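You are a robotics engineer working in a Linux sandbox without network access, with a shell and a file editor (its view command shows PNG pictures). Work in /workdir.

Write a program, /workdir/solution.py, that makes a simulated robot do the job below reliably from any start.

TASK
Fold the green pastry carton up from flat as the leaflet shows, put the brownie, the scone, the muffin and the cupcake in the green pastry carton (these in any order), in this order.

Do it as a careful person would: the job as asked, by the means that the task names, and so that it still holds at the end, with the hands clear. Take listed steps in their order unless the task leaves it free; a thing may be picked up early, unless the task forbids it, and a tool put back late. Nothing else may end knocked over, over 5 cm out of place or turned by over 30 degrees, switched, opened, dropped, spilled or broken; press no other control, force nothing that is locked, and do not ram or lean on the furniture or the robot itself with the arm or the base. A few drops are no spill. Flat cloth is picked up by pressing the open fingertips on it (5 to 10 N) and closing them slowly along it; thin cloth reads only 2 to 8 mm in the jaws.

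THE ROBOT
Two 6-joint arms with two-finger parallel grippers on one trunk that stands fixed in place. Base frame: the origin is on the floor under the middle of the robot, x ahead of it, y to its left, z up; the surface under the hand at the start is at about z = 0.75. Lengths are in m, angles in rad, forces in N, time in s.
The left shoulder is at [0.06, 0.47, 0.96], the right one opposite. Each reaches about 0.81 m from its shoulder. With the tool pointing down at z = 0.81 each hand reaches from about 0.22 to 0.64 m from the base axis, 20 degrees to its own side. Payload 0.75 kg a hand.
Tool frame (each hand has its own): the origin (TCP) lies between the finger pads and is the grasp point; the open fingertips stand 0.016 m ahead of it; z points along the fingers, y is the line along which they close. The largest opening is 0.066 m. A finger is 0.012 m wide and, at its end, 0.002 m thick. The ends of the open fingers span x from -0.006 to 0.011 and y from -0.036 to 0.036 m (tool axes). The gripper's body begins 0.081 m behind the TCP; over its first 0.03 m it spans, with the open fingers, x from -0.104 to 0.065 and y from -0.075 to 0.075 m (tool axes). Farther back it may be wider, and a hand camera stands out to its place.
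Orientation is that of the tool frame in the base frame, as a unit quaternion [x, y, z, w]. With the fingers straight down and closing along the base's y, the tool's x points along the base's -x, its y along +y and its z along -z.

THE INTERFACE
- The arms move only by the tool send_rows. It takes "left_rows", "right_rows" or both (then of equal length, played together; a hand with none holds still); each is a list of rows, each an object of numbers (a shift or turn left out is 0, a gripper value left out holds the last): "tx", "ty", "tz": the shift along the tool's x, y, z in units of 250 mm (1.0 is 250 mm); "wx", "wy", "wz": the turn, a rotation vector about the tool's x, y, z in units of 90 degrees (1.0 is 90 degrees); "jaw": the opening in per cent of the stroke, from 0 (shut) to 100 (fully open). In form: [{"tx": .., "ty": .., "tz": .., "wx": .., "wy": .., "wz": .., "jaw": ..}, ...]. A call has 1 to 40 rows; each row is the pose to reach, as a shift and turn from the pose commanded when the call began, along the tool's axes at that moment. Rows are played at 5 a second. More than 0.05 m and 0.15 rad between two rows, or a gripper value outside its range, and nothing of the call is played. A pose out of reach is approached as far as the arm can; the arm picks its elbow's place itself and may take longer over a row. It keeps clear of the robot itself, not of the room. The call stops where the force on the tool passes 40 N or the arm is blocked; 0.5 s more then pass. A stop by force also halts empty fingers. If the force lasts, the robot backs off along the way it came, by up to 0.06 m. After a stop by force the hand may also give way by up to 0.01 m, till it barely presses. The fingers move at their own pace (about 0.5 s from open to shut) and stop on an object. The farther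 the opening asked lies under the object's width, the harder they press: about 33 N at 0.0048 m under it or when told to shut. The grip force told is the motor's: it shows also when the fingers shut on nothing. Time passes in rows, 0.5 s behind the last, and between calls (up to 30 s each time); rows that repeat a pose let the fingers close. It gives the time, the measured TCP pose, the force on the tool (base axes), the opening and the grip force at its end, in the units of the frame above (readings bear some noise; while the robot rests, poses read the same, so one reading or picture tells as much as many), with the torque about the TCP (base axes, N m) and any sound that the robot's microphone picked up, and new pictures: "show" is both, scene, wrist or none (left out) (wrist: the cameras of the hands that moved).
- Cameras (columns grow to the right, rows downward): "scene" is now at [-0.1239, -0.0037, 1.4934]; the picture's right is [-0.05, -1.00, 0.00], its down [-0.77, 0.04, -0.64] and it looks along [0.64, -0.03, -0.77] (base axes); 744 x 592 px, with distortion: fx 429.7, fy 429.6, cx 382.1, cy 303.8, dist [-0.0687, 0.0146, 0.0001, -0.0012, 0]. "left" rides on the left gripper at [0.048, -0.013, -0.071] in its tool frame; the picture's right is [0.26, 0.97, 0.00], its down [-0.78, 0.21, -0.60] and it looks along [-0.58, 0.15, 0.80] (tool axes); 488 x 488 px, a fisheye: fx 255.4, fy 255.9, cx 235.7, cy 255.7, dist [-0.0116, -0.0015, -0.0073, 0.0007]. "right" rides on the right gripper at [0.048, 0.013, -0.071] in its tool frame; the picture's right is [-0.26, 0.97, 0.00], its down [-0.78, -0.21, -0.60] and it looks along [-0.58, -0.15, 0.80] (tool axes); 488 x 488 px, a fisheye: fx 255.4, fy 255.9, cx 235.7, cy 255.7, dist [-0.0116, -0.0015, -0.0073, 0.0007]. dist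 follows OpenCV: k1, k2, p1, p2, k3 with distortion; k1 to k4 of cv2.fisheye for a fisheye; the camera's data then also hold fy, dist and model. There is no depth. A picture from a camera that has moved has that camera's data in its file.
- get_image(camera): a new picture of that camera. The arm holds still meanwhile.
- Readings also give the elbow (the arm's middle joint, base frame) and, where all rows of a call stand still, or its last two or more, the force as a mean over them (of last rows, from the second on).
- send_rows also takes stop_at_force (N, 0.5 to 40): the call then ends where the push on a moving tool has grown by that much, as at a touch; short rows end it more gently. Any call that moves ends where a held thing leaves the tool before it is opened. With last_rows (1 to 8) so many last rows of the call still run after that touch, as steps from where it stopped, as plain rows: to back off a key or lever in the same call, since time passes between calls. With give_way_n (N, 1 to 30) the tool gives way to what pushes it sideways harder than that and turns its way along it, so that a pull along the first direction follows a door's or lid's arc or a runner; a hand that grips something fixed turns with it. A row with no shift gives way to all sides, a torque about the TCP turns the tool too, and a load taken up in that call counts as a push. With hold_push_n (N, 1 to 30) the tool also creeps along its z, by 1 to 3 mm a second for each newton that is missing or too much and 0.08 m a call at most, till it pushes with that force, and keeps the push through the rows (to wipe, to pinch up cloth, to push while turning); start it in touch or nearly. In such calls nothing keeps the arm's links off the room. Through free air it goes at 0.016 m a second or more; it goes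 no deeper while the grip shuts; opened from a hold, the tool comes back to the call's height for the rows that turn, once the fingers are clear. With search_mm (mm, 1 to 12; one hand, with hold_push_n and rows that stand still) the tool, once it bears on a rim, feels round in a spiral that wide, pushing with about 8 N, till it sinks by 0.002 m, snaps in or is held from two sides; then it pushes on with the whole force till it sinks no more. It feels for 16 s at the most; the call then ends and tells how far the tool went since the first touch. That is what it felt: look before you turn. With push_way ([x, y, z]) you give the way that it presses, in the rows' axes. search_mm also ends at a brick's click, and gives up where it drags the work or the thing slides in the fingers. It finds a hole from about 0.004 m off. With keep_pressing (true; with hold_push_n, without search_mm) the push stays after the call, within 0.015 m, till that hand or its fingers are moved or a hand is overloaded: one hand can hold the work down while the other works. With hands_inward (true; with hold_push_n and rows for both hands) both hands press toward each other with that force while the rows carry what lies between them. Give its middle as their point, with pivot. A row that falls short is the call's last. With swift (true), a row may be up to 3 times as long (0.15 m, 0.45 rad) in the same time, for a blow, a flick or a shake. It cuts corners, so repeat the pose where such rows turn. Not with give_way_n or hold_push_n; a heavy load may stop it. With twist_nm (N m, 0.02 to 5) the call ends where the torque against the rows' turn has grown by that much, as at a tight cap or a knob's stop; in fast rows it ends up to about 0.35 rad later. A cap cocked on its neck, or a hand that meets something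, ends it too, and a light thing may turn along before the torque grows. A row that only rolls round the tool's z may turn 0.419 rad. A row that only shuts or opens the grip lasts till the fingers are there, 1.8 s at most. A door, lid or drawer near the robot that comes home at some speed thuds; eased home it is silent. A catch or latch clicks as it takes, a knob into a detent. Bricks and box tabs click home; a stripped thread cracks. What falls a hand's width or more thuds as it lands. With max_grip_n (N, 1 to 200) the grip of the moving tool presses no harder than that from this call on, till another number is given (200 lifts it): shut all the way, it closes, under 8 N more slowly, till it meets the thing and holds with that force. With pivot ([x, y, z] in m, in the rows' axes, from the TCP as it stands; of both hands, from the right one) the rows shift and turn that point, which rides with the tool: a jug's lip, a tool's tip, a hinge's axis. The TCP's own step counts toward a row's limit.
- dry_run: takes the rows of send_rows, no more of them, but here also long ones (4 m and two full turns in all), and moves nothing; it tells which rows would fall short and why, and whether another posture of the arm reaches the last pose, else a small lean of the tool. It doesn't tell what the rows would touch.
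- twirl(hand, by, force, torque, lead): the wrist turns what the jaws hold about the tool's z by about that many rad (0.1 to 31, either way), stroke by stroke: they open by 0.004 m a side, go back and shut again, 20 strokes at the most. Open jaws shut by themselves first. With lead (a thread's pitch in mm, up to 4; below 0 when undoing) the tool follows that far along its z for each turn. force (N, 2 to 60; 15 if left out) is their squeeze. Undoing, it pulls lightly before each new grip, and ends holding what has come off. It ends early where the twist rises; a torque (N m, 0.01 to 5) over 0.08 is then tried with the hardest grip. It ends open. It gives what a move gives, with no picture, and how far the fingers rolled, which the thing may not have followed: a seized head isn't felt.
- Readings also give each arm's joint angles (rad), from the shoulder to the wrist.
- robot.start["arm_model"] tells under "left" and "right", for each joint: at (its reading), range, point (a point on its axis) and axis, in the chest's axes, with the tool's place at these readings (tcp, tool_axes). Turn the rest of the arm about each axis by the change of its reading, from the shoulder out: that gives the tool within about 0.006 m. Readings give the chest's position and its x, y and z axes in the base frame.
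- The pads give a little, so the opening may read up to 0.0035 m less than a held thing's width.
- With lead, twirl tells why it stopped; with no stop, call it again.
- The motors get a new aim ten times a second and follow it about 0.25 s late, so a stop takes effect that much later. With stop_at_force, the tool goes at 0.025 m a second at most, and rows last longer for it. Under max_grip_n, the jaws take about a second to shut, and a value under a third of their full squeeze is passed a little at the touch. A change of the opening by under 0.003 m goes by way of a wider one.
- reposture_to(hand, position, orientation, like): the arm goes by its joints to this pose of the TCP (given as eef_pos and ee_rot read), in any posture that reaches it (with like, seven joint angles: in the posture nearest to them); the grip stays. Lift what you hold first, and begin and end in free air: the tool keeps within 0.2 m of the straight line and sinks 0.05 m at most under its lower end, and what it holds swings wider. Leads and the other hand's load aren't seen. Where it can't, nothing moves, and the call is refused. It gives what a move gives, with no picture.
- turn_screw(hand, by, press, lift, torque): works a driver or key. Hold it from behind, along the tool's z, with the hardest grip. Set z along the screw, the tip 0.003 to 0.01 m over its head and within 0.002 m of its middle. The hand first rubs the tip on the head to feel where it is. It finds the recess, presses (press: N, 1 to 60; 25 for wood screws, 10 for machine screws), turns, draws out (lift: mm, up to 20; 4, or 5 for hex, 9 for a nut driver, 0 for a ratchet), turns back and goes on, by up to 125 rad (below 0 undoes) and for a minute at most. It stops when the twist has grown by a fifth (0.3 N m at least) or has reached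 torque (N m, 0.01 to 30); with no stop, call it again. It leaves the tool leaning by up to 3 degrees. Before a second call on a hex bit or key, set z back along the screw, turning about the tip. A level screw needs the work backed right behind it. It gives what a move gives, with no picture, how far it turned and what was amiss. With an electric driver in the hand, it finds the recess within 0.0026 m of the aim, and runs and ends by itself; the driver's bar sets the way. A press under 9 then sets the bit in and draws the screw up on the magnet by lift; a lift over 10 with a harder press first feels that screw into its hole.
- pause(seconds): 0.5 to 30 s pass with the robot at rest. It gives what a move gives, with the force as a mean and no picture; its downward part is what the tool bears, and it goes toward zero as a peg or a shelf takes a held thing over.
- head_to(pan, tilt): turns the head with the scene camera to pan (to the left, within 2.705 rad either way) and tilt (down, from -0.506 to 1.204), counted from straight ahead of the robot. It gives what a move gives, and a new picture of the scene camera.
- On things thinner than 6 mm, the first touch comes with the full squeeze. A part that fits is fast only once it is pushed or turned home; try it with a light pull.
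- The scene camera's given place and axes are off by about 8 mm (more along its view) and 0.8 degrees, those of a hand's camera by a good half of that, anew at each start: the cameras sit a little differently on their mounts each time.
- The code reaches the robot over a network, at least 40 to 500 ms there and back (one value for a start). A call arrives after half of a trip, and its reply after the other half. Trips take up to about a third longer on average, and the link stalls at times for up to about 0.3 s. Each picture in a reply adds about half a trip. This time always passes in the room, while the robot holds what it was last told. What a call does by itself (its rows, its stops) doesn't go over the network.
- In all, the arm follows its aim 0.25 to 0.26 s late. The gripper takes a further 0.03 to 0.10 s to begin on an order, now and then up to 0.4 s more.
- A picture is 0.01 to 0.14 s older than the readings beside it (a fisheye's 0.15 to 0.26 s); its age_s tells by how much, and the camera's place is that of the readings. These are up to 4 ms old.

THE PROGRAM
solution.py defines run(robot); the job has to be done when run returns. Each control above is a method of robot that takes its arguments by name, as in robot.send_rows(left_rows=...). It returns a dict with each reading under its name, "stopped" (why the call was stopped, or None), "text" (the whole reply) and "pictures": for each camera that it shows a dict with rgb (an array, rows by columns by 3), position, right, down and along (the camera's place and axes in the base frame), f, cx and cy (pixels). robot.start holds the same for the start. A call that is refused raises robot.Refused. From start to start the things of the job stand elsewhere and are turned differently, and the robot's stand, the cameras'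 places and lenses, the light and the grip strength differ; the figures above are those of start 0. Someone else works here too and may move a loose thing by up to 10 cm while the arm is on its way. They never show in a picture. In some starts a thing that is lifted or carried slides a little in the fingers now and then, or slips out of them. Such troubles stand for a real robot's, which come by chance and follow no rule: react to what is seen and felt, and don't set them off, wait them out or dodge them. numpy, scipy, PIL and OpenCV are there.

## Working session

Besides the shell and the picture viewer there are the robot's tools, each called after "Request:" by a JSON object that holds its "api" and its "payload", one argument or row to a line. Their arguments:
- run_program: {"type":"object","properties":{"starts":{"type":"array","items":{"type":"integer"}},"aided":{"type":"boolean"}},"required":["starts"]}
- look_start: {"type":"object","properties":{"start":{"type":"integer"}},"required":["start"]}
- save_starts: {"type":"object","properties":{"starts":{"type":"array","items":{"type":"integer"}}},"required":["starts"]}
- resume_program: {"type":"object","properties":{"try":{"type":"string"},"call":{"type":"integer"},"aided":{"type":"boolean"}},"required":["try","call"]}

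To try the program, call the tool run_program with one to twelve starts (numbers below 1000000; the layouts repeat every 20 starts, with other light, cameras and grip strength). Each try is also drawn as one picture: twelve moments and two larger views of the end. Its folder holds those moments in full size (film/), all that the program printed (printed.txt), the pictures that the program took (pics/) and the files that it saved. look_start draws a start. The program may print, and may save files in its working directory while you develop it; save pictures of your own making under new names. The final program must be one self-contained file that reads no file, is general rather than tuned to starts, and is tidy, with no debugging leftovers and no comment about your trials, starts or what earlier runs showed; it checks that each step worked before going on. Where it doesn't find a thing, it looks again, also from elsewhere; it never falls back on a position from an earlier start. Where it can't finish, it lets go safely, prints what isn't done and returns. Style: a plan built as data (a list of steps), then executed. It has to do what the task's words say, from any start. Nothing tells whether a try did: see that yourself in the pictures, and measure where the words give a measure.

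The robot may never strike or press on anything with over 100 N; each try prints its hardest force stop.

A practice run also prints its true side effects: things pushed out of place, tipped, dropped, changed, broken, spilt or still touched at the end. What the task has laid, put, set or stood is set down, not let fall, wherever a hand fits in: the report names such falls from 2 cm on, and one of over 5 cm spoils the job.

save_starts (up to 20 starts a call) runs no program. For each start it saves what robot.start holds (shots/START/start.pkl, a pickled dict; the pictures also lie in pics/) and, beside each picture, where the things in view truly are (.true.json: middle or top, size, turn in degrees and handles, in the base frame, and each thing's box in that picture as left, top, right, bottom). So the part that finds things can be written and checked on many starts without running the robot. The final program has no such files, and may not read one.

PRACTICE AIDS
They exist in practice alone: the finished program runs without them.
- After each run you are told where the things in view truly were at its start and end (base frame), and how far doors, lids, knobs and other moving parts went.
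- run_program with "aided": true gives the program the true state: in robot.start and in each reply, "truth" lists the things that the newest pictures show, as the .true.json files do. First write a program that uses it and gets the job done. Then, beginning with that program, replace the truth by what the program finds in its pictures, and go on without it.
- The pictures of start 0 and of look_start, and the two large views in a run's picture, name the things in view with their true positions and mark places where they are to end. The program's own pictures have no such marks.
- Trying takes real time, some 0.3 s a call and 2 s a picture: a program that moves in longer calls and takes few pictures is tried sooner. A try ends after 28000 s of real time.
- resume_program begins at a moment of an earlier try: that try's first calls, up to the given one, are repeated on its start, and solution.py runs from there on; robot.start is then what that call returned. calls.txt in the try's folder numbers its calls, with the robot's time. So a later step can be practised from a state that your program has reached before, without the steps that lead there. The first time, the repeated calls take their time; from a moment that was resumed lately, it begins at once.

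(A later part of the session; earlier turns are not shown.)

View /workdir/v/a.png

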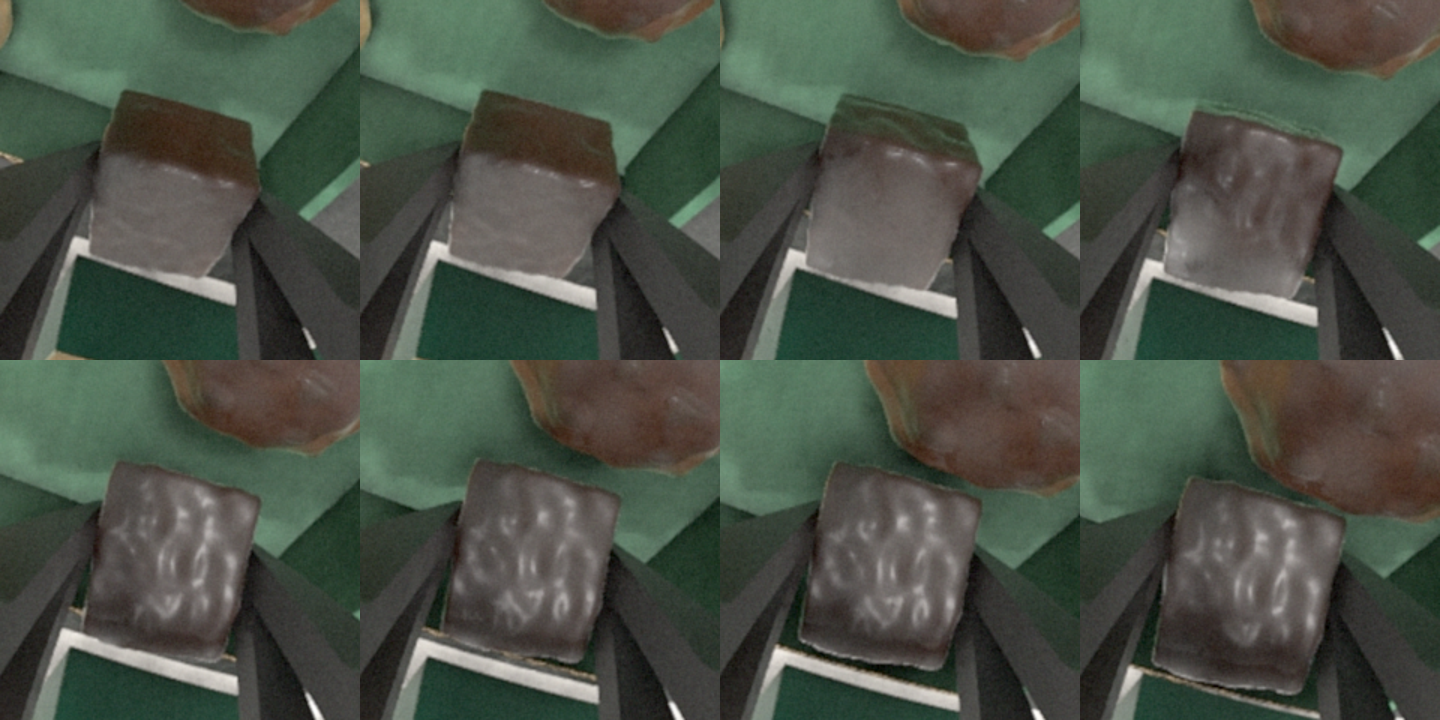

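```bash
cd /workdir; ls src; wc -l solution.py; cat src/f_xpack.py
```

```text
a_core.py
b_arm.py
c_carton.py
d_vision.py
d_wtrack.py
d_xpastry.py
dev.py
e_room.py
f_strokes.py
f_xpack.py
g_job.py
x1.py
x2.py
x3.py
x4.py
xr.py
2342 solution.py


# ---------------------------------------------------------------- packing

PLACES = (vec(-24, -42, 0), vec(29, -42, 0), vec(-24, 42, 0), vec(29, 42, 0))
LEANS, GOOD_MARGIN, HOVER = (0, 8, 16, 23, 30), 7, 68
RELEASE_GAP, PASTRY_GRIP = 54, 7

Hold = namedtuple("Hold", "margin yaw")
Transfer = namedtuple("Transfer", "merit side lean pick place put")


def clearance(points, carton, pastries):
    """How far each set of points keeps from the carton's walls and from the pastries."""
    u, v, z = np.moveaxis(np.abs(carton.from_base(points)), -1, 0)
    beyond_u, beyond_v = u - WALL_HINGE, v - OUTER_HINGE + TOP / 2
    aside = np.abs(np.maximum(beyond_u, beyond_v)) - np.where(beyond_u > beyond_v, 1, 3)
    gaps = [np.maximum(aside, z - WALL - 1)]
    for pastry in pastries:
        away = np.linalg.norm((points - pastry.frame.origin)[..., :2], axis=-1)
        gaps.append(np.maximum(away - 22.5, z - pastry.foot - pastry.height))
    return np.min(gaps, (0, -1))


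def opening_for(pastry):
    return RELEASE_GAP if pastry.inside else STROKE


def best_hold(arm, pastry, lean, carton, others, back, setting):
    """The turn of the hand in which it has the most room about a pastry, to take it or to set it down."""
    frame = pastry.ground
    yaws = carton.yaw + np.arange(-180, 180, 10)
    if pastry.square and not setting:
        yaws = pastry.frame.yaw + np.arange(0, 360, 90)
    ways = [pastry.grasp(yaw, lean) for yaw in yaws]
    hand = hand_points(opening_for(pastry))
    points = np.array([way.place + hand @ way.axes.T for way in ways])
    if setting:
        points = np.concatenate([points, [pastry.points() @ turn(UP, yaw).T for yaw in yaws]], 1)
    points = frame.to_base(points)
    behind = np.maximum(back + 16 - points[..., 0], points[..., 2] - TABLE - 76).min(1)
    margins = np.minimum(np.minimum(clearance(points, carton, others), behind), GOOD_MARGIN + 2)
    margins -= 0.004 * np.abs(wrap(yaws + 45 * SIDE[arm.side]))
    best = Hold(-100, 0)
    for index in np.argsort(-margins):
        if margins[index] <= best.margin:
            break
        best = max(best, Hold(min(margins[index], arm.leeway(frame, ways[index]) / 2), yaws[index]))
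    return best


def set_at(pastry, carton, place):
    return replace(pastry, frame=carton.moved(*place[:2]), foot=CARD)


def best_transfers(arms, pastry, places, carton, others, back, favour=None):
    """For each place in the carton, the arm, lean and turns with which a pastry is best brought there."""
    picks = {(side, lean): best_hold(arms[side], pastry, lean, carton, others, back, False)
             for side in arms for lean in LEANS}
    transfers = []
    for place in places:
        best = Transfer(-200, None, 0, None, place, None)
        for (side, lean), pick in picks.items():
            bonus = 0.7 * (favour == side) - 0.03 * lean
            if min(pick.margin, GOOD_MARGIN) + bonus > best.merit:
                put = best_hold(arms[side], set_at(pastry, carton, place), lean, carton, others, back, True)
                merit = min(pick.margin, put.margin, GOOD_MARGIN) + bonus
                if merit > best.merit:
                    best = Transfer(merit, side, lean, pick, place, put)
        transfers.append(best)
    return transfers


def plan_packing(arms, waiting, placed, carton, back, favour=None):
    """Shares the free places out among the waiting pastries. Returns their transfers, in their order."""
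    def free(place):
        return min([np.linalg.norm(carton.from_base(other.frame.origin) - place) for other in placed], default=100)

    places = sorted(PLACES, key=free)[-len(waiting):]
    table = []
    for index, pastry in enumerate(waiting):
        others = placed + waiting[index + 1:]
        table.append([best_transfers(arms, pastry, [place], carton, others + [
            set_at(waiting[0], carton, other) for other in places if index and other is not place], back, favour)[0]
            for place in places])
    options = [[row[column] for row, column in zip(table, order)]
               for order in itertools.permutations(range(len(places)))]
    return max(options, key=lambda option: sum(min(one.merit, 3) * 4 + one.merit for one in option))


def carrying_height(pastry, target, others):
    """How high the foot of a pastry is carried, to clear the walls and the pastries on its way."""
    line = np.linspace(pastry.frame.origin, target.frame.origin, 20)
    return 11 + max([WALL + 1] + [other.foot + other.height for other in others
                                  if np.linalg.norm(line - other.frame.origin, axis=1).min() < 56])


def hover(arm, pastry, yaw, lean):
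    """Brings the open hand over a pastry, and takes a picture."""
    way = pastry.grasp(yaw, lean, opening_for(pastry))
    arm.hurry(pastry.ground, way._replace(place=vec(*way.place[:2], HOVER)), hold=2, show="wrist", grip=FULL_GRIP)


def take(arm, pastry, yaw, lean, lift):
    frame, low = pastry.ground, pastry.grasp(yaw, lean)
    arm.move(frame, vec(*low.place[:2], HOVER), low.axes, opening_for(pastry), step=10)
    arm.move(frame, vec(*low.place[:2], pastry.foot + pastry.height + 4), step=12, hold=1)
    arm.move(frame, low.place, step=9, hold=1, learn=False)
    if arm.pose(frame)[0][2] > low.place[2] + 9:
        raise Halt("a finger has come down on something")
    arm.follow(frame, [low._replace(gap=0)] * 6, grip=PASTRY_GRIP)
    arm.holding = True
    check_hold(arm)
    arm.move(frame, low.place + UP * lift, step=12, learn=False)
    check_hold(arm)


def check_hold(arm):
    if arm.width < 24:
        arm.holding = False
        raise Halt("the jaws are empty")


def set_down(arm, pastry, yaw, lean, insist=False):
    """Lowers the held pastry to its place and opens. Where it meets something on the way, lifts it again instead."""
    frame, low, high = pastry.ground, pastry.grasp(yaw, lean, lift=-1.5), arm.goal(pastry.ground)[0][2]
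    arm.move(frame, vec(*low.place[:2], high), low.axes, step=8, learn=False)
    borne = []
    for lift in (47, 33, 20, 9, 0):
        arm.move(frame, low.place + UP * lift, step=7, hold=1, learn=not borne)
        check_hold(arm)
        borne.append(vec(arm.pose(frame)[0][2] - lift, arm.force[2]))
        if lift and not insist and np.all(borne[-1] - borne[0] > (3.5, 3)):
            arm.move(frame, vec(*low.place[:2], high), step=12, learn=False)
            return False
    release(arm)
    return True


def release(arm):
    """Opens a little where the hand stands, and rises."""
    place, axes = arm.pose(BASE)
    aim = arm.goal(BASE)[0]
    gap, arm.holding = min(STROKE, max(arm.width + 11, RELEASE_GAP - 4)), False
    arm.follow(BASE, [Way(aim, axes, gap)] * 4)
    arm.move(BASE, vec(*aim[:2], max(HOVER, place[2])), step=11, hold=2, show="wrist", learn=False)
```

```bash
cd /workdir; cat src/g_job.py
```

```text
# ------------------------------------------------------------------ the job

PARKED = {side: Way(vec(330, 520 * sign, 300 if side == "left" else 260), DOWN) for side, sign in SIDE.items()}
STAND_EDGE = 186
CAMERA_SEAT, CAMERA_LOOK = vec(45, -13, -87), vec(-0.32, 0.08, 0.89)
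# Turn of the tool, direction and size of its lean, and the camera's distance.
CALIBRATION_VIEWS = ((0, 0, 0, 230), (0, 0, -20, 210), (-60, 90, 25, 220), (-120, 0, 0, 210), (-90, 0, 25, 200),
                     (-90, 90, -25, 210), (-155, 0, 0, 220), (0, 90, 20, 190), (60, 0, -10, 210), (0, 0, 0, 180))


class Unfinished(Exception):
    """A step of the plan cannot be done."""


class Job:
    """The robot, and what it knows of the table and the carton."""

    def __init__(self, robot):
        self.robot = robot
        self.arms = {side: Arm(robot, side) for side in SIDE}
        self.arm = self.arms["left"]
        self.carton, self.angles, self.room = None, dict.fromkeys(PANELS, 0.0), None
        self.viewed, self.head, self.head_shift = None, None, np.zeros(6)
        self.flat = {("wall", BACK), ("wall", FRONT)}
        self.pastries, self.held = {pastry.name: replace(pastry) for pastry in PASTRIES}, None

    def park(self, side):
        arm = self.arms[side]
        if np.linalg.norm(arm.pose(BASE)[0] - PARKED[side].place) < 30:
            return
        try:
            if arm.calibrated:
                return arm.hurry(BASE, PARKED[side])
        except Halt:
            pass
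        arm.reposture(BASE, PARKED[side])

    def use(self, side):
        """The arm on a side, calibrated and with the other one out of its way."""
        arm = self.arms[side]
        self.park("left" if side == "right" else "right")
        if not arm.calibrated:
            arm.shift = self.calibrate(arm, sight_finished, vec(0, -40, 20)).origin - self.carton.origin
        self.viewed = self.viewed if arm is self.arm else None
        return arm

    def find_flat(self):
        """The blank in a picture of the scene camera."""
        for self.head in ((0.0, 0.7), (0.35, 0.8), (-0.2, 0.9)):
            view, cues = self.scene_view()
            blank, score = find_blank(view, cues, Frame(380, 200), (160, 240), range(-60, 61, 3))
            if score > 0.55:
                return view, cues, blank
        raise Unfinished("the flat carton is not to be seen")

    def calibrate(self, arm, sight, target):
        """Looks at the carton from many sides, which tells where the fingertips truly are. Returns its frame."""
        carton, sightings, sign = self.carton, [], SIDE[arm.side]
        for yaw, azimuth, lean, distance in CALIBRATION_VIEWS:
            axes = turn(np.cross(heading(azimuth * sign), UP), lean) @ turn(UP, yaw * sign) @ DOWN
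            sighted = CAMERA_SEAT + CAMERA_LOOK / np.linalg.norm(CAMERA_LOOK) * distance
            place = target - axes @ (sighted * (1, sign, 1))
            frame = Frame(carton.x, carton.y)
            way = self.room.fit_in(frame, Way(vec(*place[:2], max(place[2], 104)), axes, STROKE), arm.side)
            try:
                arm.hurry(frame, way, hold=2, show="wrist")
            except Halt:
                continue
            view, cues = self.hand_view(arm)
            fit = sight(view, cues, carton)
            if fit.share > (0.5 if len(sightings) > 4 else 0.42):
                sightings.append(Sighting(view.picture, arm.joints, fit.carton.from_base(fit.view.place),
                                          fit.carton.axes.T @ fit.view.axes))
                carton = fit_arm(arm, sightings, fit.carton)
        if len(sightings) < 4:
            raise Unfinished(f"the {arm.side} hand's camera does not see the carton well")
        arm.calibrated = True
        return carton

    @property
    def shape(self):
        return vec(*self.angles.values())

    def hand_view(self, arm):
        """The picture that came with an arm's last move."""
        picture = arm.reply["pictures"][arm.side]
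        view = arm.view(picture, arm.joints)
        cues = Cues(picture, arm.side).hide_front(view, STAND_EDGE + self.room.near)
        if arm.width < STROKE - 6:
            place, axes = arm.pose(BASE)
            for sign in (1, -1):
                cues.hide(view, BASE.to_base(place + finger_points(arm.width, sign) @ axes.T))
        return view, cues

    def scene_view(self):
        """A picture of the whole table, with the arms out of the way."""
        for side in ("right", "left"):
            self.park(side)
        picture = self.robot.head_to(pan=self.head[0], tilt=self.head[1])["pictures"]["scene"]
        self.viewed = None
        return View(picture).shifted(self.head_shift), Cues(picture)

    def glance(self, su, sv, height):
        """Looks down on one side of the carton, and fits the carton to the picture."""
        facing = {(BACK, 0): -180, (FRONT, 0): 0, (0, LEFT): -90, (0, RIGHT): 90}[su, sv]
        for share in (1, 0.9, 0.8, 0.7, 0.5):
            axes = turn(UP, facing * share) @ DOWN
            way = self.room.fit_in(self.carton, Way(vec(85 * su, 130 * sv, height) - axes @ CAMERA_SEAT, axes, STROKE))
            joints = self.arm.joints_for(self.carton, way)
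            if joints is not None and -0.6 < joints[5] * np.sign(-facing) < 2.8:
                break
        self.arm.hurry(self.carton, way, hold=2, show="wrist", grip=FULL_GRIP)
        return sight_folding(*self.hand_view(self.arm), self.carton, self.shape, (su, sv), self.flat)

    def look(self, su, sv):
        """Brings what is known of the carton up to date. Where it isn't seen well, looks again from elsewhere."""
        if self.viewed == (su, sv):
            return
        for height, enough, from_head in ((200, 0.48, False), (240, 0.44, False), (200, 0.38, True), (220, 0.3, False)):
            if from_head:
                self.relocate(locate(*self.scene_view(), self.carton, [self.shape], 200, range(-60, 61, 3)))
            try:
                fit = self.glance(su, sv, height)
            except Halt:
                continue
            if fit.share > enough:
                moved = np.linalg.norm(fit.carton.origin - self.carton.origin)
                self.angles, self.viewed = dict(zip(PANELS, fit.angles)), (su, sv)
                self.relocate(fit.carton)
                if moved < 45:
                    return
        if self.viewed != (su, sv):
            raise Unfinished("the carton is not to be seen")

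    def relocate(self, carton):
        """Notes where the carton now is, with what is in it."""
        for pastry in self.packed():
            pastry.frame = Frame(*carton.to_base(self.carton.from_base(pastry.frame.origin))[:2],
                                 pastry.frame.yaw + carton.yaw - self.carton.yaw)
        self.carton = carton

    def card(self):
        return [panel_corners(self.shape)]

    def slack(self, stroke, frame=None):
        return self.room.slack(frame or self.carton, stroke.envelope(), (0, 0))[0]

    def perform(self, stroke):
        """Returns whether the stroke ran to its end."""
        self.viewed = None
        stop = stroke.perform(self.arm, self.carton)
        if stop and "robot's body" in stop:
            self.room.near += 8
        return not stop

    def make_room(self, strokes, insist):
        """Returns the stroke that has the most room, or slides the carton to where one has and returns None."""
        strokes = with_leans(strokes)
        best = max(strokes, key=lambda stroke: min(self.slack(stroke), 25) - 0.9 * abs(getattr(stroke, "pitch", 0)))
        stands = any(self.angles["wall", su] > 44 for su in (FRONT, BACK))
        frame = Frame(self.carton.x, self.carton.y, 0 if stands else self.carton.yaw)
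        askew = abs(frame.yaw - self.carton.yaw)
        well_placed = frame.x - 80 > self.room.back - Room.DEPTH and askew < 12
        if self.slack(best) > (-8 if insist else 2) and (insist or well_placed):
            return best
        shift = self.roomiest(frame, strokes)[0]
        if np.linalg.norm(shift) < 6 and askew < 4:
            return best
        self.slide(Frame(frame.x + shift[0], frame.y + shift[1], frame.yaw))
        return None

    def roomiest(self, frame, strokes):
        """The shift of the carton that suits one of the strokes best, and the slack that it gives."""
        options = [self.room.best_shift(frame, stroke.envelope(), 30, self.card()) for stroke in strokes]
        return max(options, key=lambda option: min(option[1], 12) - 0.05 * np.linalg.norm(option[0]))

    def slide(self, target):
        """Moves the carton by a wall that stands, or else by its floor."""
        carries = [Carry(target, su, self.angles["wall", su]) for su in (FRONT, BACK) if self.angles["wall", su] > 44]
        carries = [(min(self.slack(carry), self.slack(carry, target), 10), carry) for carry in carries]
        slack, stroke = max(carries, key=lambda pair: pair[0], default=(-100, None))
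        if slack < -8:
            target = Frame(target.x, target.y, self.carton.yaw)
            stroke = Drag(target)
        if self.perform(stroke):
            self.relocate(target)

    def let_go(self, arm):
        """Puts back what a hand still holds, then opens it and raises it."""
        for _ in range(3):
            try:
                if arm.holding and arm.width > 24 and arm.pose(BASE)[0][2] > self.held[0].tips + 14:
                    pastry, yaw, lean = self.held
                    arm.hurry(pastry.ground, pastry.grasp(yaw, lean, lift=max(60, arm.pose(BASE)[0][2] - pastry.tips)))
                    set_down(arm, pastry, yaw, lean, insist=True)
                else:
                    release(arm)
                return
            except Halt:
                continue

    def stand_back(self):
        for side, arm in self.arms.items():
            if arm.holding:
                self.let_go(arm)
            try:
                self.park(side)
            except Halt:
                continue

    def packed(self):
        return [pastry for pastry in self.pastries.values() if pastry.inside]

    def note(self, pastry, frame):
        """Notes where a pastry was seen."""
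        u, v, _ = self.carton.from_base(frame.origin)
        pastry.frame, pastry.foot = frame, CARD if abs(u) < 50 and abs(v) < 84 else PLATTER_FLOOR

    def find_pastries(self):
        """Looks at the whole table. A small change in the carton's place is put down to the head's camera."""
        view, cues = self.scene_view()
        seen = locate(view, cues, self.carton, [FINISHED], 150, range(-45, 46, 3))
        error = self.carton.origin - seen.origin
        if np.linalg.norm(error) < 16 and abs(seen.yaw - self.carton.yaw) < 7:
            view = view.shifted(vec(*error, 0, 0, 0))
        else:
            self.relocate(seen)
        missing = []
        for name, found in spot_all(view, cues, list(self.pastries.values()), self.room).items():
            if found.score > 0.35:
                self.note(self.pastries[name], found.frame)
            else:
                missing.append(name)
        return missing

    def find_close(self, arm, pastry):
        """Finds a pastry in the hand's last picture, and returns by how much it was off."""
        view, cues = self.hand_view(arm)
        image, before = tints(view, cues, pastry.frame), pastry.frame
        for reach in (30, 55):
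            found = spot(view, cues, image, pastry, before, reach)
            if found.score > 0.45:
                self.note(pastry, found.frame)
                return np.linalg.norm(found.frame.origin - before.origin)
        raise Halt(f"the {pastry.name} is not where it was")

    def find_carton_past(self, arm, held):
        """Finds the carton in the picture of a hand that holds a pastry, and returns by how much it was off."""
        view, cues = self.hand_view(arm)
        place = arm.pose(BASE)[0]
        cues.hide(view, BASE.to_base(place + held.hull() * (1.15, 1.15, 1) - UP * held.tips))
        for pastry in self.packed():
            cues.hide(view, pastry.ground.to_base(pastry.hull() + UP * pastry.foot))
        fit, before = sight_finished(view, cues, self.carton, 1.5, 0.3), self.carton
        off = np.linalg.norm(fit.carton.origin - before.origin) + abs(fit.carton.yaw - before.yaw)
        if fit.share < (0.24 if off < 10 else 0.36):
            return None
        self.relocate(fit.carton)
        return off


# ------------------------------------------------------------------- steps

NAMES = {(BACK, 0): "back", (FRONT, 0): "front", (0, LEFT): "left", (0, RIGHT): "right"}


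class Survey:
    text = "find the flat carton"

    def carry_out(self, job):
        view, cues, seen = job.find_flat()
        job.carton, job.room = seen, find_room(view, cues, seen)
        job.carton = job.calibrate(job.arm, sight_blank, np.zeros(3))
        if np.linalg.norm(job.carton.origin - seen.origin) > 35:
            view, cues, seen = job.find_flat()
        room, (dx, dy, _) = find_room(view, cues, seen), job.carton.origin - seen.origin
        job.head_shift = vec(dx, dy, 0, 0, 0, 0)
        way = Way(vec(0, 0, 50), DOWN)
        read = chain("left", job.arm.joints_for(job.carton, way))
        job.room = Room(room.back + dx, room.left + dy, room.right + dy, job.carton.x - (read[0] + read[1] @ TIP)[0])


class Fold:
    """Looks, and strokes again, until a flap stands as it should."""

    most = 10

    def carry_out(self, job):
        slides, self.history = 0, []
        while True:
            job.look(*self.side)
            if self.done(job, len(self.history)):
                return
            if len(self.history) == self.most or slides > 4:
                raise Unfinished("the flap does not stay up")
            self.prepare(job)
            stroke = job.make_room(self.strokes(job.angles, len(self.history)), insist=slides > 2)
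            if stroke is None:
                slides += 1
            else:
                self.history.append(job.angles)
                self.perform(job, stroke)
                slides = 0

    def prepare(self, job):
        """Makes good what the last stroke has undone."""

    def perform(self, job, stroke):
        job.perform(stroke)

    def stalls(self, value, measure):
        """How many of the last strokes in a row have gained next to nothing."""
        count = 0
        for before in reversed(self.history):
            if value > measure(before) + 2.5:
                break
            count += 1
        return count


class RaiseWall(Fold):
    """A flat wall is first lifted by one of its ears, whose crease is the weaker."""

    most = 20

    def __init__(self, su):
        self.su, self.side, self.text = su, (su, 0), f"raise the {NAMES[su, 0]} wall"
        self.azimuth, self.sv = 90 - 90 * su, None

    def done(self, job, tries):
        return job.angles["wall", self.su] > (84 if tries < 14 else 76)

    def prepare(self, job):
        def slack(sv):
            return min(job.roomiest(job.carton, with_leans([stroke]))[1]
                       for stroke in (self.lift_ear(sv, 0), self.lift_by_ear(sv, 18, 0)))

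        if self.sv is None:
            self.sv = LEFT if slack(LEFT) > min(slack(RIGHT) - 4, 10) else RIGHT
        elif len(self.history) == 7 and job.angles["wall", self.su] < 16:
            self.sv = -self.sv

    def perform(self, job, stroke):
        if stroke.azimuth == self.azimuth:
            job.flat.discard(("wall", self.su))
        job.perform(stroke)

    def lift_ear(self, sv, ear, grip=5):
        return Lever((self.su * 77, sv * EAR_HINGE), 90 * sv, 5, 57, max(ear, 0), 40, grip=grip, chunk=18, hover=40)

    def lift_by_ear(self, sv, ear, wall):
        return Lever((self.su * WALL_HINGE, sv * (EAR_HINGE + 23 * cos(ear))), self.azimuth, 21,
                     math.hypot(39, 21 * sin(ear)), atan2(21 * sin(ear), 39) + wall, 35, push=18, grip=7, hover=45)

    def strokes(self, angles, tries):
        su, azimuth, wall = self.su, self.azimuth, angles["wall", self.su]
        if 8 < wall < 20:
            wall = max(5, wall - 5 * (self.stalls(wall, lambda angles: angles["wall", su]) % 3))
        gap = min(45, 62 - WALL * cos(wall))
        if 11 <= wall < 31:
            return [Lever((su * WALL_HINGE, 0), azimuth, gap, WALL, wall, 37, push=16, spare=3.5, chunk=12)]
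        if wall >= 31:
            fold_to = np.interp(gap, (20, 30, 35, 40, 43), (122, 140, 150, 156, 162)) + 0.3 * max(0, wall - 74)
            return [Lever((su * WALL_HINGE, 0), azimuth, gap, WALL, wall, 34, fold_to, push=17, spare=3.5, chunk=11)]
        ear = angles["ear", su, self.sv]
        if wall < 5 and ear < min(22, 10 + 2.5 * tries):
            stalls = self.stalls(ear, lambda angles: angles["ear", su, self.sv])
            return [self.lift_ear(self.sv, ear, 5 + 1.5 * (stalls % 3))]
        return [self.lift_by_ear(self.sv, ear, wall)]


class FoldEar(Fold):
    most = 4

    def __init__(self, su, sv):
        self.su, self.sv, self.side = su, sv, (0, sv)
        self.text = f"fold in the {NAMES[0, sv]} {NAMES[su, 0]} ear"

    def done(self, job, tries):
        return job.angles["ear", self.su, self.sv] > (68 if tries < 3 else 60)

    def strokes(self, angles, tries):
        return [EarSweep(self.su, self.sv)]

    def perform(self, job, stroke):
        job.perform(stroke)
        job.angles = {**job.angles, ("ear", self.su, self.sv): 78, ("wall", self.su): 74}


def crease_of(angles, sv):
    return angles["top", sv] + angles["inner", sv]


class CreaseInner(Fold):
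    most = 22

    def __init__(self, sv):
        self.sv, self.side, self.text = sv, (0, sv), f"crease the {NAMES[0, sv]} inner wall"

    def done(self, job, tries):
        return crease_of(job.angles, self.sv) > (78 if tries < 16 else 65)

    def strokes(self, angles, tries):
        sv, crease = self.sv, crease_of(angles, self.sv)
        hinge = (0, sv * (OUTER_HINGE + OUTER + TOP))
        stalls = self.stalls(crease, lambda angles: crease_of(angles, sv))
        if crease < 18 and stalls % 2:
            crease = max(0, crease - 7)
        if crease < 12:
            return [Lever(hinge, 90 * sv, 21, INNER, crease, 36, grip=5 + 1.5 * (stalls % 3), chunk=16, hover=45)]
        if crease < (30 if stalls % 3 == 2 else 35):
            return [Lever(hinge, 90 * sv, 21, 42, crease, 26, push=17, grip=5, spare=6, chunk=12, shut_to=32)]
        return [Knuckle(hinge, 90 * sv, 27, 42, crease, 18, push=17, spare=5)]


class RaiseOuter(Fold):
    def __init__(self, sv):
        self.sv, self.side, self.text = sv, (0, sv), f"raise the {NAMES[0, sv]} end wall"

    def done(self, job, tries):
        return job.angles["outer", self.sv] > (56 if tries < 4 else 47)

    def strokes(self, angles, tries):
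        sv, outer = self.sv, angles["outer", self.sv]
        hinge, length = (0, sv * OUTER_HINGE), 45
        if outer < 17:
            return [Lever(hinge, 90 * sv, 10, length, outer, 46, grip=7, spare=9, hover=60)]
        gap = min(32, 61 - length * cos(outer))
        return [Lever(hinge, 90 * sv, gap, length, outer, 42, 118, grip=7, hover=60, chunk=11)]


class StandWall(Fold):
    """Folding an ear leaves its wall leaning outward, and the ear too far from the middle."""

    most = 3

    def __init__(self, su, sv):
        self.su, self.side, self.text = su, (0, sv), f"stand the {NAMES[su, 0]} wall upright"

    def done(self, job, tries):
        return job.angles["wall", self.su] > (85 if tries < 2 else 78)

    def strokes(self, angles, tries):
        su, wall = self.su, angles["wall", self.su]
        return [Lever((su * WALL_HINGE, 0), 90 - 90 * su, 22, WALL, wall, 6, 91 + 8 * tries, push=11, spare=8)]


class RollEnd(Fold):
    """The end is locked once both of its tabs have clicked."""

    most = 10

    def __init__(self, sv):
        self.sv, self.side, self.text = sv, (0, sv), f"roll the {NAMES[0, sv]} end over and lock it"
        self.clicks = 0

    def closed(self, angles):
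        return crease_of(angles, self.sv) > 145 and angles["outer", self.sv] > 74

    def done(self, job, tries):
        return self.closed(job.angles) and (self.clicks >= 2 or sum(map(self.closed, self.history)) >= 4)

    def prepare(self, job):
        if not self.closed(job.angles):
            self.clicks = 0
            if self.history:
                for step in (RaiseOuter(self.sv), StandWall(BACK, self.sv), StandWall(FRONT, self.sv)):
                    step.carry_out(job)

    def strokes(self, angles, tries):
        if not self.closed(angles):
            return [RollOver(self.sv, angles["outer", self.sv], crease_of(angles, self.sv))]
        return [Squeeze(self.sv) if sum(map(self.closed, self.history)) % 2 else Press(self.sv)]

    def perform(self, job, stroke):
        job.arm.heard = ""
        if job.perform(stroke) or "click" in job.arm.heard:
            job.angles = {name: 90 if name[0] != "wall" and name[-1] == self.sv else angle
                          for name, angle in job.angles.items()}
        self.clicks += job.arm.heard.count("click")


class BringCarton:
    """Neither hand reaches both the far end of the platter and a carton that stands apart from it."""

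    text = "slide the carton up to the platter"

    def carry_out(self, job):
        for _ in range(3):
            missing = job.find_pastries()
            if not missing:
                break
        else:
            raise Unfinished(f"the {missing[0]} is not to be seen")
        loose = [pastry.frame.y + 30 for pastry in job.pastries.values()
                 if not pastry.inside and pastry.frame.y < job.carton.y - 100]
        target = Frame(max(job.room.back - 190, 285 + job.room.near), max([job.room.right] + loose) + 114)
        for tries in range(4):
            job.look(0, RIGHT)
            u, v, _ = target.from_base(job.carton.origin)
            if abs(u) < 8 and -8 < v < 5 and abs(job.carton.yaw) < 4 or tries == 3:
                return
            job.slide(target)


class Pack:
    """Puts a pastry in the carton, again if it slips or is not found in its place."""

    def __init__(self, name):
        self.name, self.text = name, f"put the {name} in the carton"

    def carry_out(self, job):
        pastry, self.arm = job.pastries[self.name], None
        for tries in range(6):
            if pastry.inside and (tries > 2 or self.in_place(job, pastry)):
                return
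            try:
                transfer = self.line_up(job, pastry)
                if transfer:
                    self.bring(job, pastry, transfer)
                elif not pastry.inside:
                    BringCarton().carry_out(job)
            except Halt:
                job.let_go(self.arm or job.arm)
                job.find_pastries()
        if not pastry.inside:
            raise Unfinished(f"the {self.name} cannot be brought there")

    @staticmethod
    def in_place(job, pastry):
        return min(np.linalg.norm(job.carton.from_base(pastry.frame.origin) - place) for place in PLACES) < 15

    def line_up(self, job, pastry):
        """Hovers over the pastry till it is seen to be under the hand. Returns the transfer, if there is one."""
        seen = []
        for _ in range(6):
            placed = [other for other in job.packed() if other is not pastry]
            waiting = [pastry] + [other for other in job.pastries.values() if other is not pastry and not other.inside]
            transfer = plan_packing(job.arms, waiting, placed, job.carton, job.room.back, self.arm and self.arm.side)[0]
            if transfer.merit < -4:
                return None
            if seen and seen[-1].side == transfer.side and abs(wrap(seen[-1].pick.yaw - transfer.pick.yaw)) < 45:
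                return transfer
            if len(seen) > 1:
                return seen[-1]
            ready = job.arms[transfer.side].calibrated
            self.arm = job.use(transfer.side)
            if ready:
                hover(self.arm, pastry, transfer.pick.yaw, transfer.lean)
            seen = seen + [transfer] if ready and job.find_close(self.arm, pastry) < 14 else []
        raise Halt("the pastry does not stay under the hand")

    def bring(self, job, pastry, transfer):
        arm, lean = self.arm, transfer.lean
        others = [other for other in job.pastries.values() if other is not pastry]
        height = carrying_height(pastry, set_at(pastry, job.carton, transfer.place), others)
        job.held = replace(pastry), transfer.pick.yaw, lean
        take(arm, pastry, transfer.pick.yaw, lean, height - pastry.foot)
        pastry.foot, aimed = PLATTER_FLOOR, False
        for _ in range(6):
            target = set_at(pastry, job.carton, transfer.place)
            put = best_hold(arm, target, lean, job.carton, others, job.room.back, True)
            if put.margin < -5:
                break
            if aimed and set_down(arm, target, put.yaw, lean):
                pastry.frame, pastry.foot = target.frame, CARD
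                job.find_close(arm, pastry)
                return
            arm.hurry(target.ground, target.grasp(put.yaw, lean, lift=height - CARD), hold=2, show="wrist")
            check_hold(arm)
            off = job.find_carton_past(arm, pastry)
            aimed, height = off is not None and off < 12, height + 12 * (off is None)
        raise Halt("the place in the carton cannot be reached")


class Inspect:
    text = "check that all pastries are in the carton"

    def carry_out(self, job):
        for _ in range(3):
            job.find_pastries()
            loose = [name for name, pastry in job.pastries.items() if not pastry.inside]
            if not loose:
                return
            for name in loose:
                Pack(name).carry_out(job)
        raise Unfinished(f"the {loose[0]} does not stay in")


PLAN = [
    Survey(),
    RaiseWall(BACK), RaiseWall(FRONT),
    FoldEar(BACK, LEFT), FoldEar(FRONT, LEFT), FoldEar(BACK, RIGHT), FoldEar(FRONT, RIGHT),
    CreaseInner(RIGHT), RaiseOuter(RIGHT), CreaseInner(LEFT), RaiseOuter(LEFT),
    StandWall(BACK, LEFT), StandWall(FRONT, LEFT), RollEnd(LEFT), RollEnd(RIGHT),
    BringCarton(), Pack("cupcake"), Pack("muffin"), Pack("scone"), Pack("brownie"), Inspect(),
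]


def run(robot):
    job = Job(robot)
    for index, step in enumerate(PLAN):
        try:
            step.carry_out(job)
        except (Unfinished, Halt, robot.Refused) as trouble:
            job.stand_back()
            print(f"Could not {step.text}: {trouble}.")
            print("Not done: " + "; ".join(later.text for later in PLAN[index:]) + ".")
            return
    print("The carton is folded and the four pastries are in it.")
```

```bash
cd /workdir; cat src/d_xpastry.py; cat t6.py; cat t31.py; cat build.sh
```

```text
# ---------------------------------------------------------------- pastries

PLATTER_FLOOR = 4.0


@dataclass
class Pastry:
    """Its coloured crown as rings of (height, radius), the ranges of its red and blue tint, and how it is held:
    the heights of the fingertips and of the middle of the hold above its foot."""

    name: str
    crown: tuple
    red: tuple
    blue: tuple
    tips: float
    middle: float
    square: bool = False
    frame: Frame = None
    foot: float = PLATTER_FLOOR

    @property
    def height(self):
        return self.crown[-1][0]

    @property
    def dark(self):
        return self.red[0] < 0.1

    @property
    def inside(self):
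        return self.foot == CARD

    @property
    def ground(self):
        """A frame under it with the base's axes."""
        return Frame(self.frame.x, self.frame.y)

    def points(self):
        """Points round its crown, above the middle of its foot."""
        azimuths = range(45, 360, 90) if self.square else range(0, 360, 20)
        return np.array([radius * heading(azimuth) + UP * z for z, radius in self.crown for azimuth in azimuths])

    def hull(self):
        return np.array([24 * heading(azimuth) + UP * z for z in (0, self.height - 6) for azimuth in range(0, 360, 30)])

    def grasp(self, yaw, lean, gap=None, lift=0.0):
        """The way of a hand that holds it, leaning toward its camera's side."""
        axes = turn(UP, yaw) @ turn(EY, -lean) @ DOWN
        beyond = axes[:, 2] * (self.middle - self.tips) / cos(lean)
        return Way(UP * (self.foot + self.middle + lift) + beyond, axes, gap)


PASTRIES = (
    Pastry("cupcake", ((33, 19.5), (42, 17), (51, 5)), (0.2, 0.6), (0.03, 0.35), 16, 28),
    Pastry("muffin", ((27, 20.5), (31, 22), (38, 17), (45, 6)), (0.06, 0.42), (-0.19, 0.04), 17, 29),
    Pastry("scone", ((17, 22), (26, 20), (32, 10)), (0.12, 0.45), (-0.55, -0.14), 9, 17),
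    Pastry("brownie", ((4, 27.5), (26, 27.5)), (0.04, 0.26), (-0.12, 0.045), 8, 15, square=True),
)


def tints(view, cues, around):
    """How red and how blue each pixel is against the grey of the table near a frame, and how bright."""
    levels = np.log(cv2.GaussianBlur(view.rgb.astype(np.float32), (0, 0), 0.8) + 15)
    image = np.dstack([levels[..., 0] - levels[..., 1], levels[..., 2] - levels[..., 1], levels[..., 1]])
    values, pixels = table_map(view, image, Frame(around.x, around.y), (110, 400), 5, 0)
    grey = values[cues.seen(view, pixels) & (np.abs(values[..., 0]) < 0.14) & (values[..., 2] < 5.45)]
    return image - np.float32([*np.median(grey[:, :2], 0), 0]) if len(grey) > 50 else image


Spot = namedtuple("Spot", "frame score red")


def spot(view, cues, image, pastry, around, reach, allowed=None):
    """Where near a frame the pastry's outline best encloses its colour, how well (up to 1), and how red it is."""
    level = pastry.foot + pastry.crown[1][0]
    for cell, span, turns in ((2.5, np.broadcast_to(reach, 2), (0, 30, 60)), (1.0, (8, 8), range(0, 90, 4))):
        half, grid = 45 if cell < 2 else 55, Frame(around.x, around.y)
        values, pixels = table_map(view, image, grid, (half + span[0], half + span[1]), cell, level)
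        red, blue, light = np.moveaxis(values, -1, 0)
        vote = np.clip(np.min([red - pastry.red[0], pastry.red[1] - red, blue - pastry.blue[0], pastry.blue[1] - blue],
                              0) / 0.025, -1, 1)
        if pastry.dark:
            vote = np.where(light > 4.95, -1, np.where(red > -0.08, np.maximum(vote, -0.3), vote))
        vote = np.where(cues.seen(view, pixels), vote, -0.3).astype(np.float32)
        camera, best = grid.from_base(view.place), None
        for yaw in turns if pastry.square else (0,):
            points = pastry.points() @ turn(UP, yaw).T + UP * pastry.foot
            flat = camera[:2] + (points[:, :2] - camera[:2]) * (camera[2] - level) / (camera[2] - points[:, 2:])
            inside = np.zeros((int(2 * half / cell) + 1,) * 2, np.uint8)
            cv2.fillConvexPoly(inside, cv2.convexHull(np.int32((flat[:, ::-1] + half) / cell * 16)), 1, shift=4)
            ring = cv2.dilate(inside, np.ones((3, 3), np.uint8), iterations=round(5 / cell)) - inside
            template = np.float32(inside / inside.sum() - ring / ring.sum()) / 2
            scores = cv2.GaussianBlur(cv2.matchTemplate(vote, template, cv2.TM_CCORR), (0, 0), 1.2 / cell)
            if allowed and cell > 2:
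                x, y = np.mgrid[:scores.shape[0], :scores.shape[1]] * cell
                scores[~allowed(grid.x + x - span[0], grid.y + y - span[1])] = -1
            _, score, _, (column, row) = cv2.minMaxLoc(scores)
            if best is None or score > best.score:
                under = red[row:row + len(inside), column:column + len(inside)][inside > 0]
                frame = grid.moved(row * cell - span[0], column * cell - span[1], yaw)
                best = Spot(frame, score, np.percentile(under, 70))
        around = best.frame
    return best


def spot_all(view, cues, pastries, room):
    """The four pastries in a picture of the whole table. Of the two dark ones, the muffin is the rounder and redder."""
    middle = Frame(room.back - 100, room.left - 520)
    image, found = tints(view, cues, middle), {}

    def clear_of(others):
        return lambda x, y: np.all([np.hypot(x - one.frame.x, y - one.frame.y) > 32 for one in others] + [x > 0], 0)

    for pastry in sorted(pastries, key=lambda one: one.dark):
        found[pastry.name] = spot(view, cues, image, pastry, middle, (150, 520), clear_of(found.values()))
    first, second = [pastry for pastry in pastries if pastry.dark]
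    swapped = {one.name: spot(view, cues, image, one, found[other.name].frame, 15)
               for one, other in ((first, second), (second, first))}

    def merit(spots):
        return spots["muffin"].score + spots["brownie"].score + 2 * (spots["muffin"].red - spots["brownie"].red)

    return {**found, **swapped} if merit(swapped) > merit(found) else found
exec(open('lib.py').read())
for s in range(20):
    t=json.load(open('shots/%d/pics/000_scene.true.json'%s)); t=t if isinstance(t,list) else t['things']; T={x['name']:x for x in t}
    r=pickle.load(open('shots/%d/start.pkl'%s,'rb')); arms={k:Arm(Rb(r),k) for k in SIDE}
    W=[replace(p,frame=Frame(*np.array(T[p.name]['centre'][:2])*1e3,T[p.name]['yaw'])) for p in PASTRIES]
    px,py=np.mean([p.frame.origin[:2] for p in W],0); pyaw=wrap(T['brownie']['yaw'],90); right=py+95*(cos(pyaw)+abs(sin(pyaw)))-4
    E=441 if px<350 else 495 if px<400 else 546; out=[]; t0=time.time()
    for dx in (0,20,40):
        plan=plan_packing(arms,W,[],Frame(max(E-195,265)+dx,right+114,0),E)
        out.append(' '.join('%s%d:%d%+d %.0f'%(t.side[0],t.lean,t.place[0]>0,np.sign(t.place[1]),min(t.pick.margin,t.put.margin)) if t.side else '----' for t in plan))
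    print(s,' | '.join(out),'t%.1f'%(time.time()-t0),flush=True)
import re,glob,numpy as np,math
np.set_printoptions(suppress=True,precision=1,linewidth=200)
PA=dict(cupcake=(16,28),muffin=(17,29),scone=(9,17),brownie=(8,15))
def arr(s): return np.array(s.split(),float)
rows=[]
for f in sorted(glob.glob('runs/06[67]_*/fine.txt')):
    L=open(f).read().split('\n'); poses=[]; seen=None
    for l in L:
        m=re.match(r'\s+#(\d+) n\d+ t\d+ \[(.*?)\] \[(.*?)\] w(\S+)',l)
        if m: poses.append((arr(m[2])+arr(m[3]))/2); d=arr(m[3])-arr(m[2]); across=d/np.linalg.norm(d+1e-9)
        m=re.search(r'find_close (\w+) \S+ (\w+) \[(.*?)\] true\?? \[(.*?)\] foot(\d)',l)
        if m:
            if m[5]=='4': seen=(m[1],m[2],arr(m[3]),arr(m[4]))
            elif seen and 'T' in dir() and T is not None:
                print('%-14s %s %-7s lean%2d  inhand read %5.1f true %5.1f dz %4.1f | descent u err %s | final err %s seen %s'%(f[5:-9],seen[0][0],seen[1],lean,*ih,desc,arr(m[4])-T,arr(m[3])-T)); rows.append((lean,ih[0],ih[1],desc[-1],(arr(m[4])-T)[0])); T=None
        m=re.search(r'take\s+(\w+) yaw(\S+) lean(\d+)',l)
        if m:
            lean=int(m[3]); tips,mid=PA[seen[1]]; p=poses[-2]; fw=np.array([across[1],-across[0]]); 
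            yaw=float(m[2]); fw*=np.sign(fw@[math.cos(math.radians(yaw)),math.sin(math.radians(yaw))])
            bey=(mid-tips)*math.tan(math.radians(lean))
            ih=((seen[2]-p[:2])@fw+bey,(seen[3]-p[:2])@fw+bey,p[2]-4-tips)
        m=re.search(r'set_down True yaw(\S+) at \[(.*?)\]',l)
        if m:
            T=arr(m[2]); yaw=float(m[1]); desc=np.array([q[0]-T[0]-bey*math.cos(math.radians(yaw)) for q in poses[-9:-2]])
R=np.array(rows); print(R.mean(0),R.std(0)); print('resid', (R[:,4]-R[:,3]-R[:,1]).mean(),(R[:,4]-R[:,3]-R[:,1]).std(), (R[:,4]-R[:,3]-R[:,2]).mean(),(R[:,4]-R[:,3]-R[:,2]).std())
cd /workdir/src; sh ../b.sh $(ls [a-p]_*.py) dev.py "$@"
```

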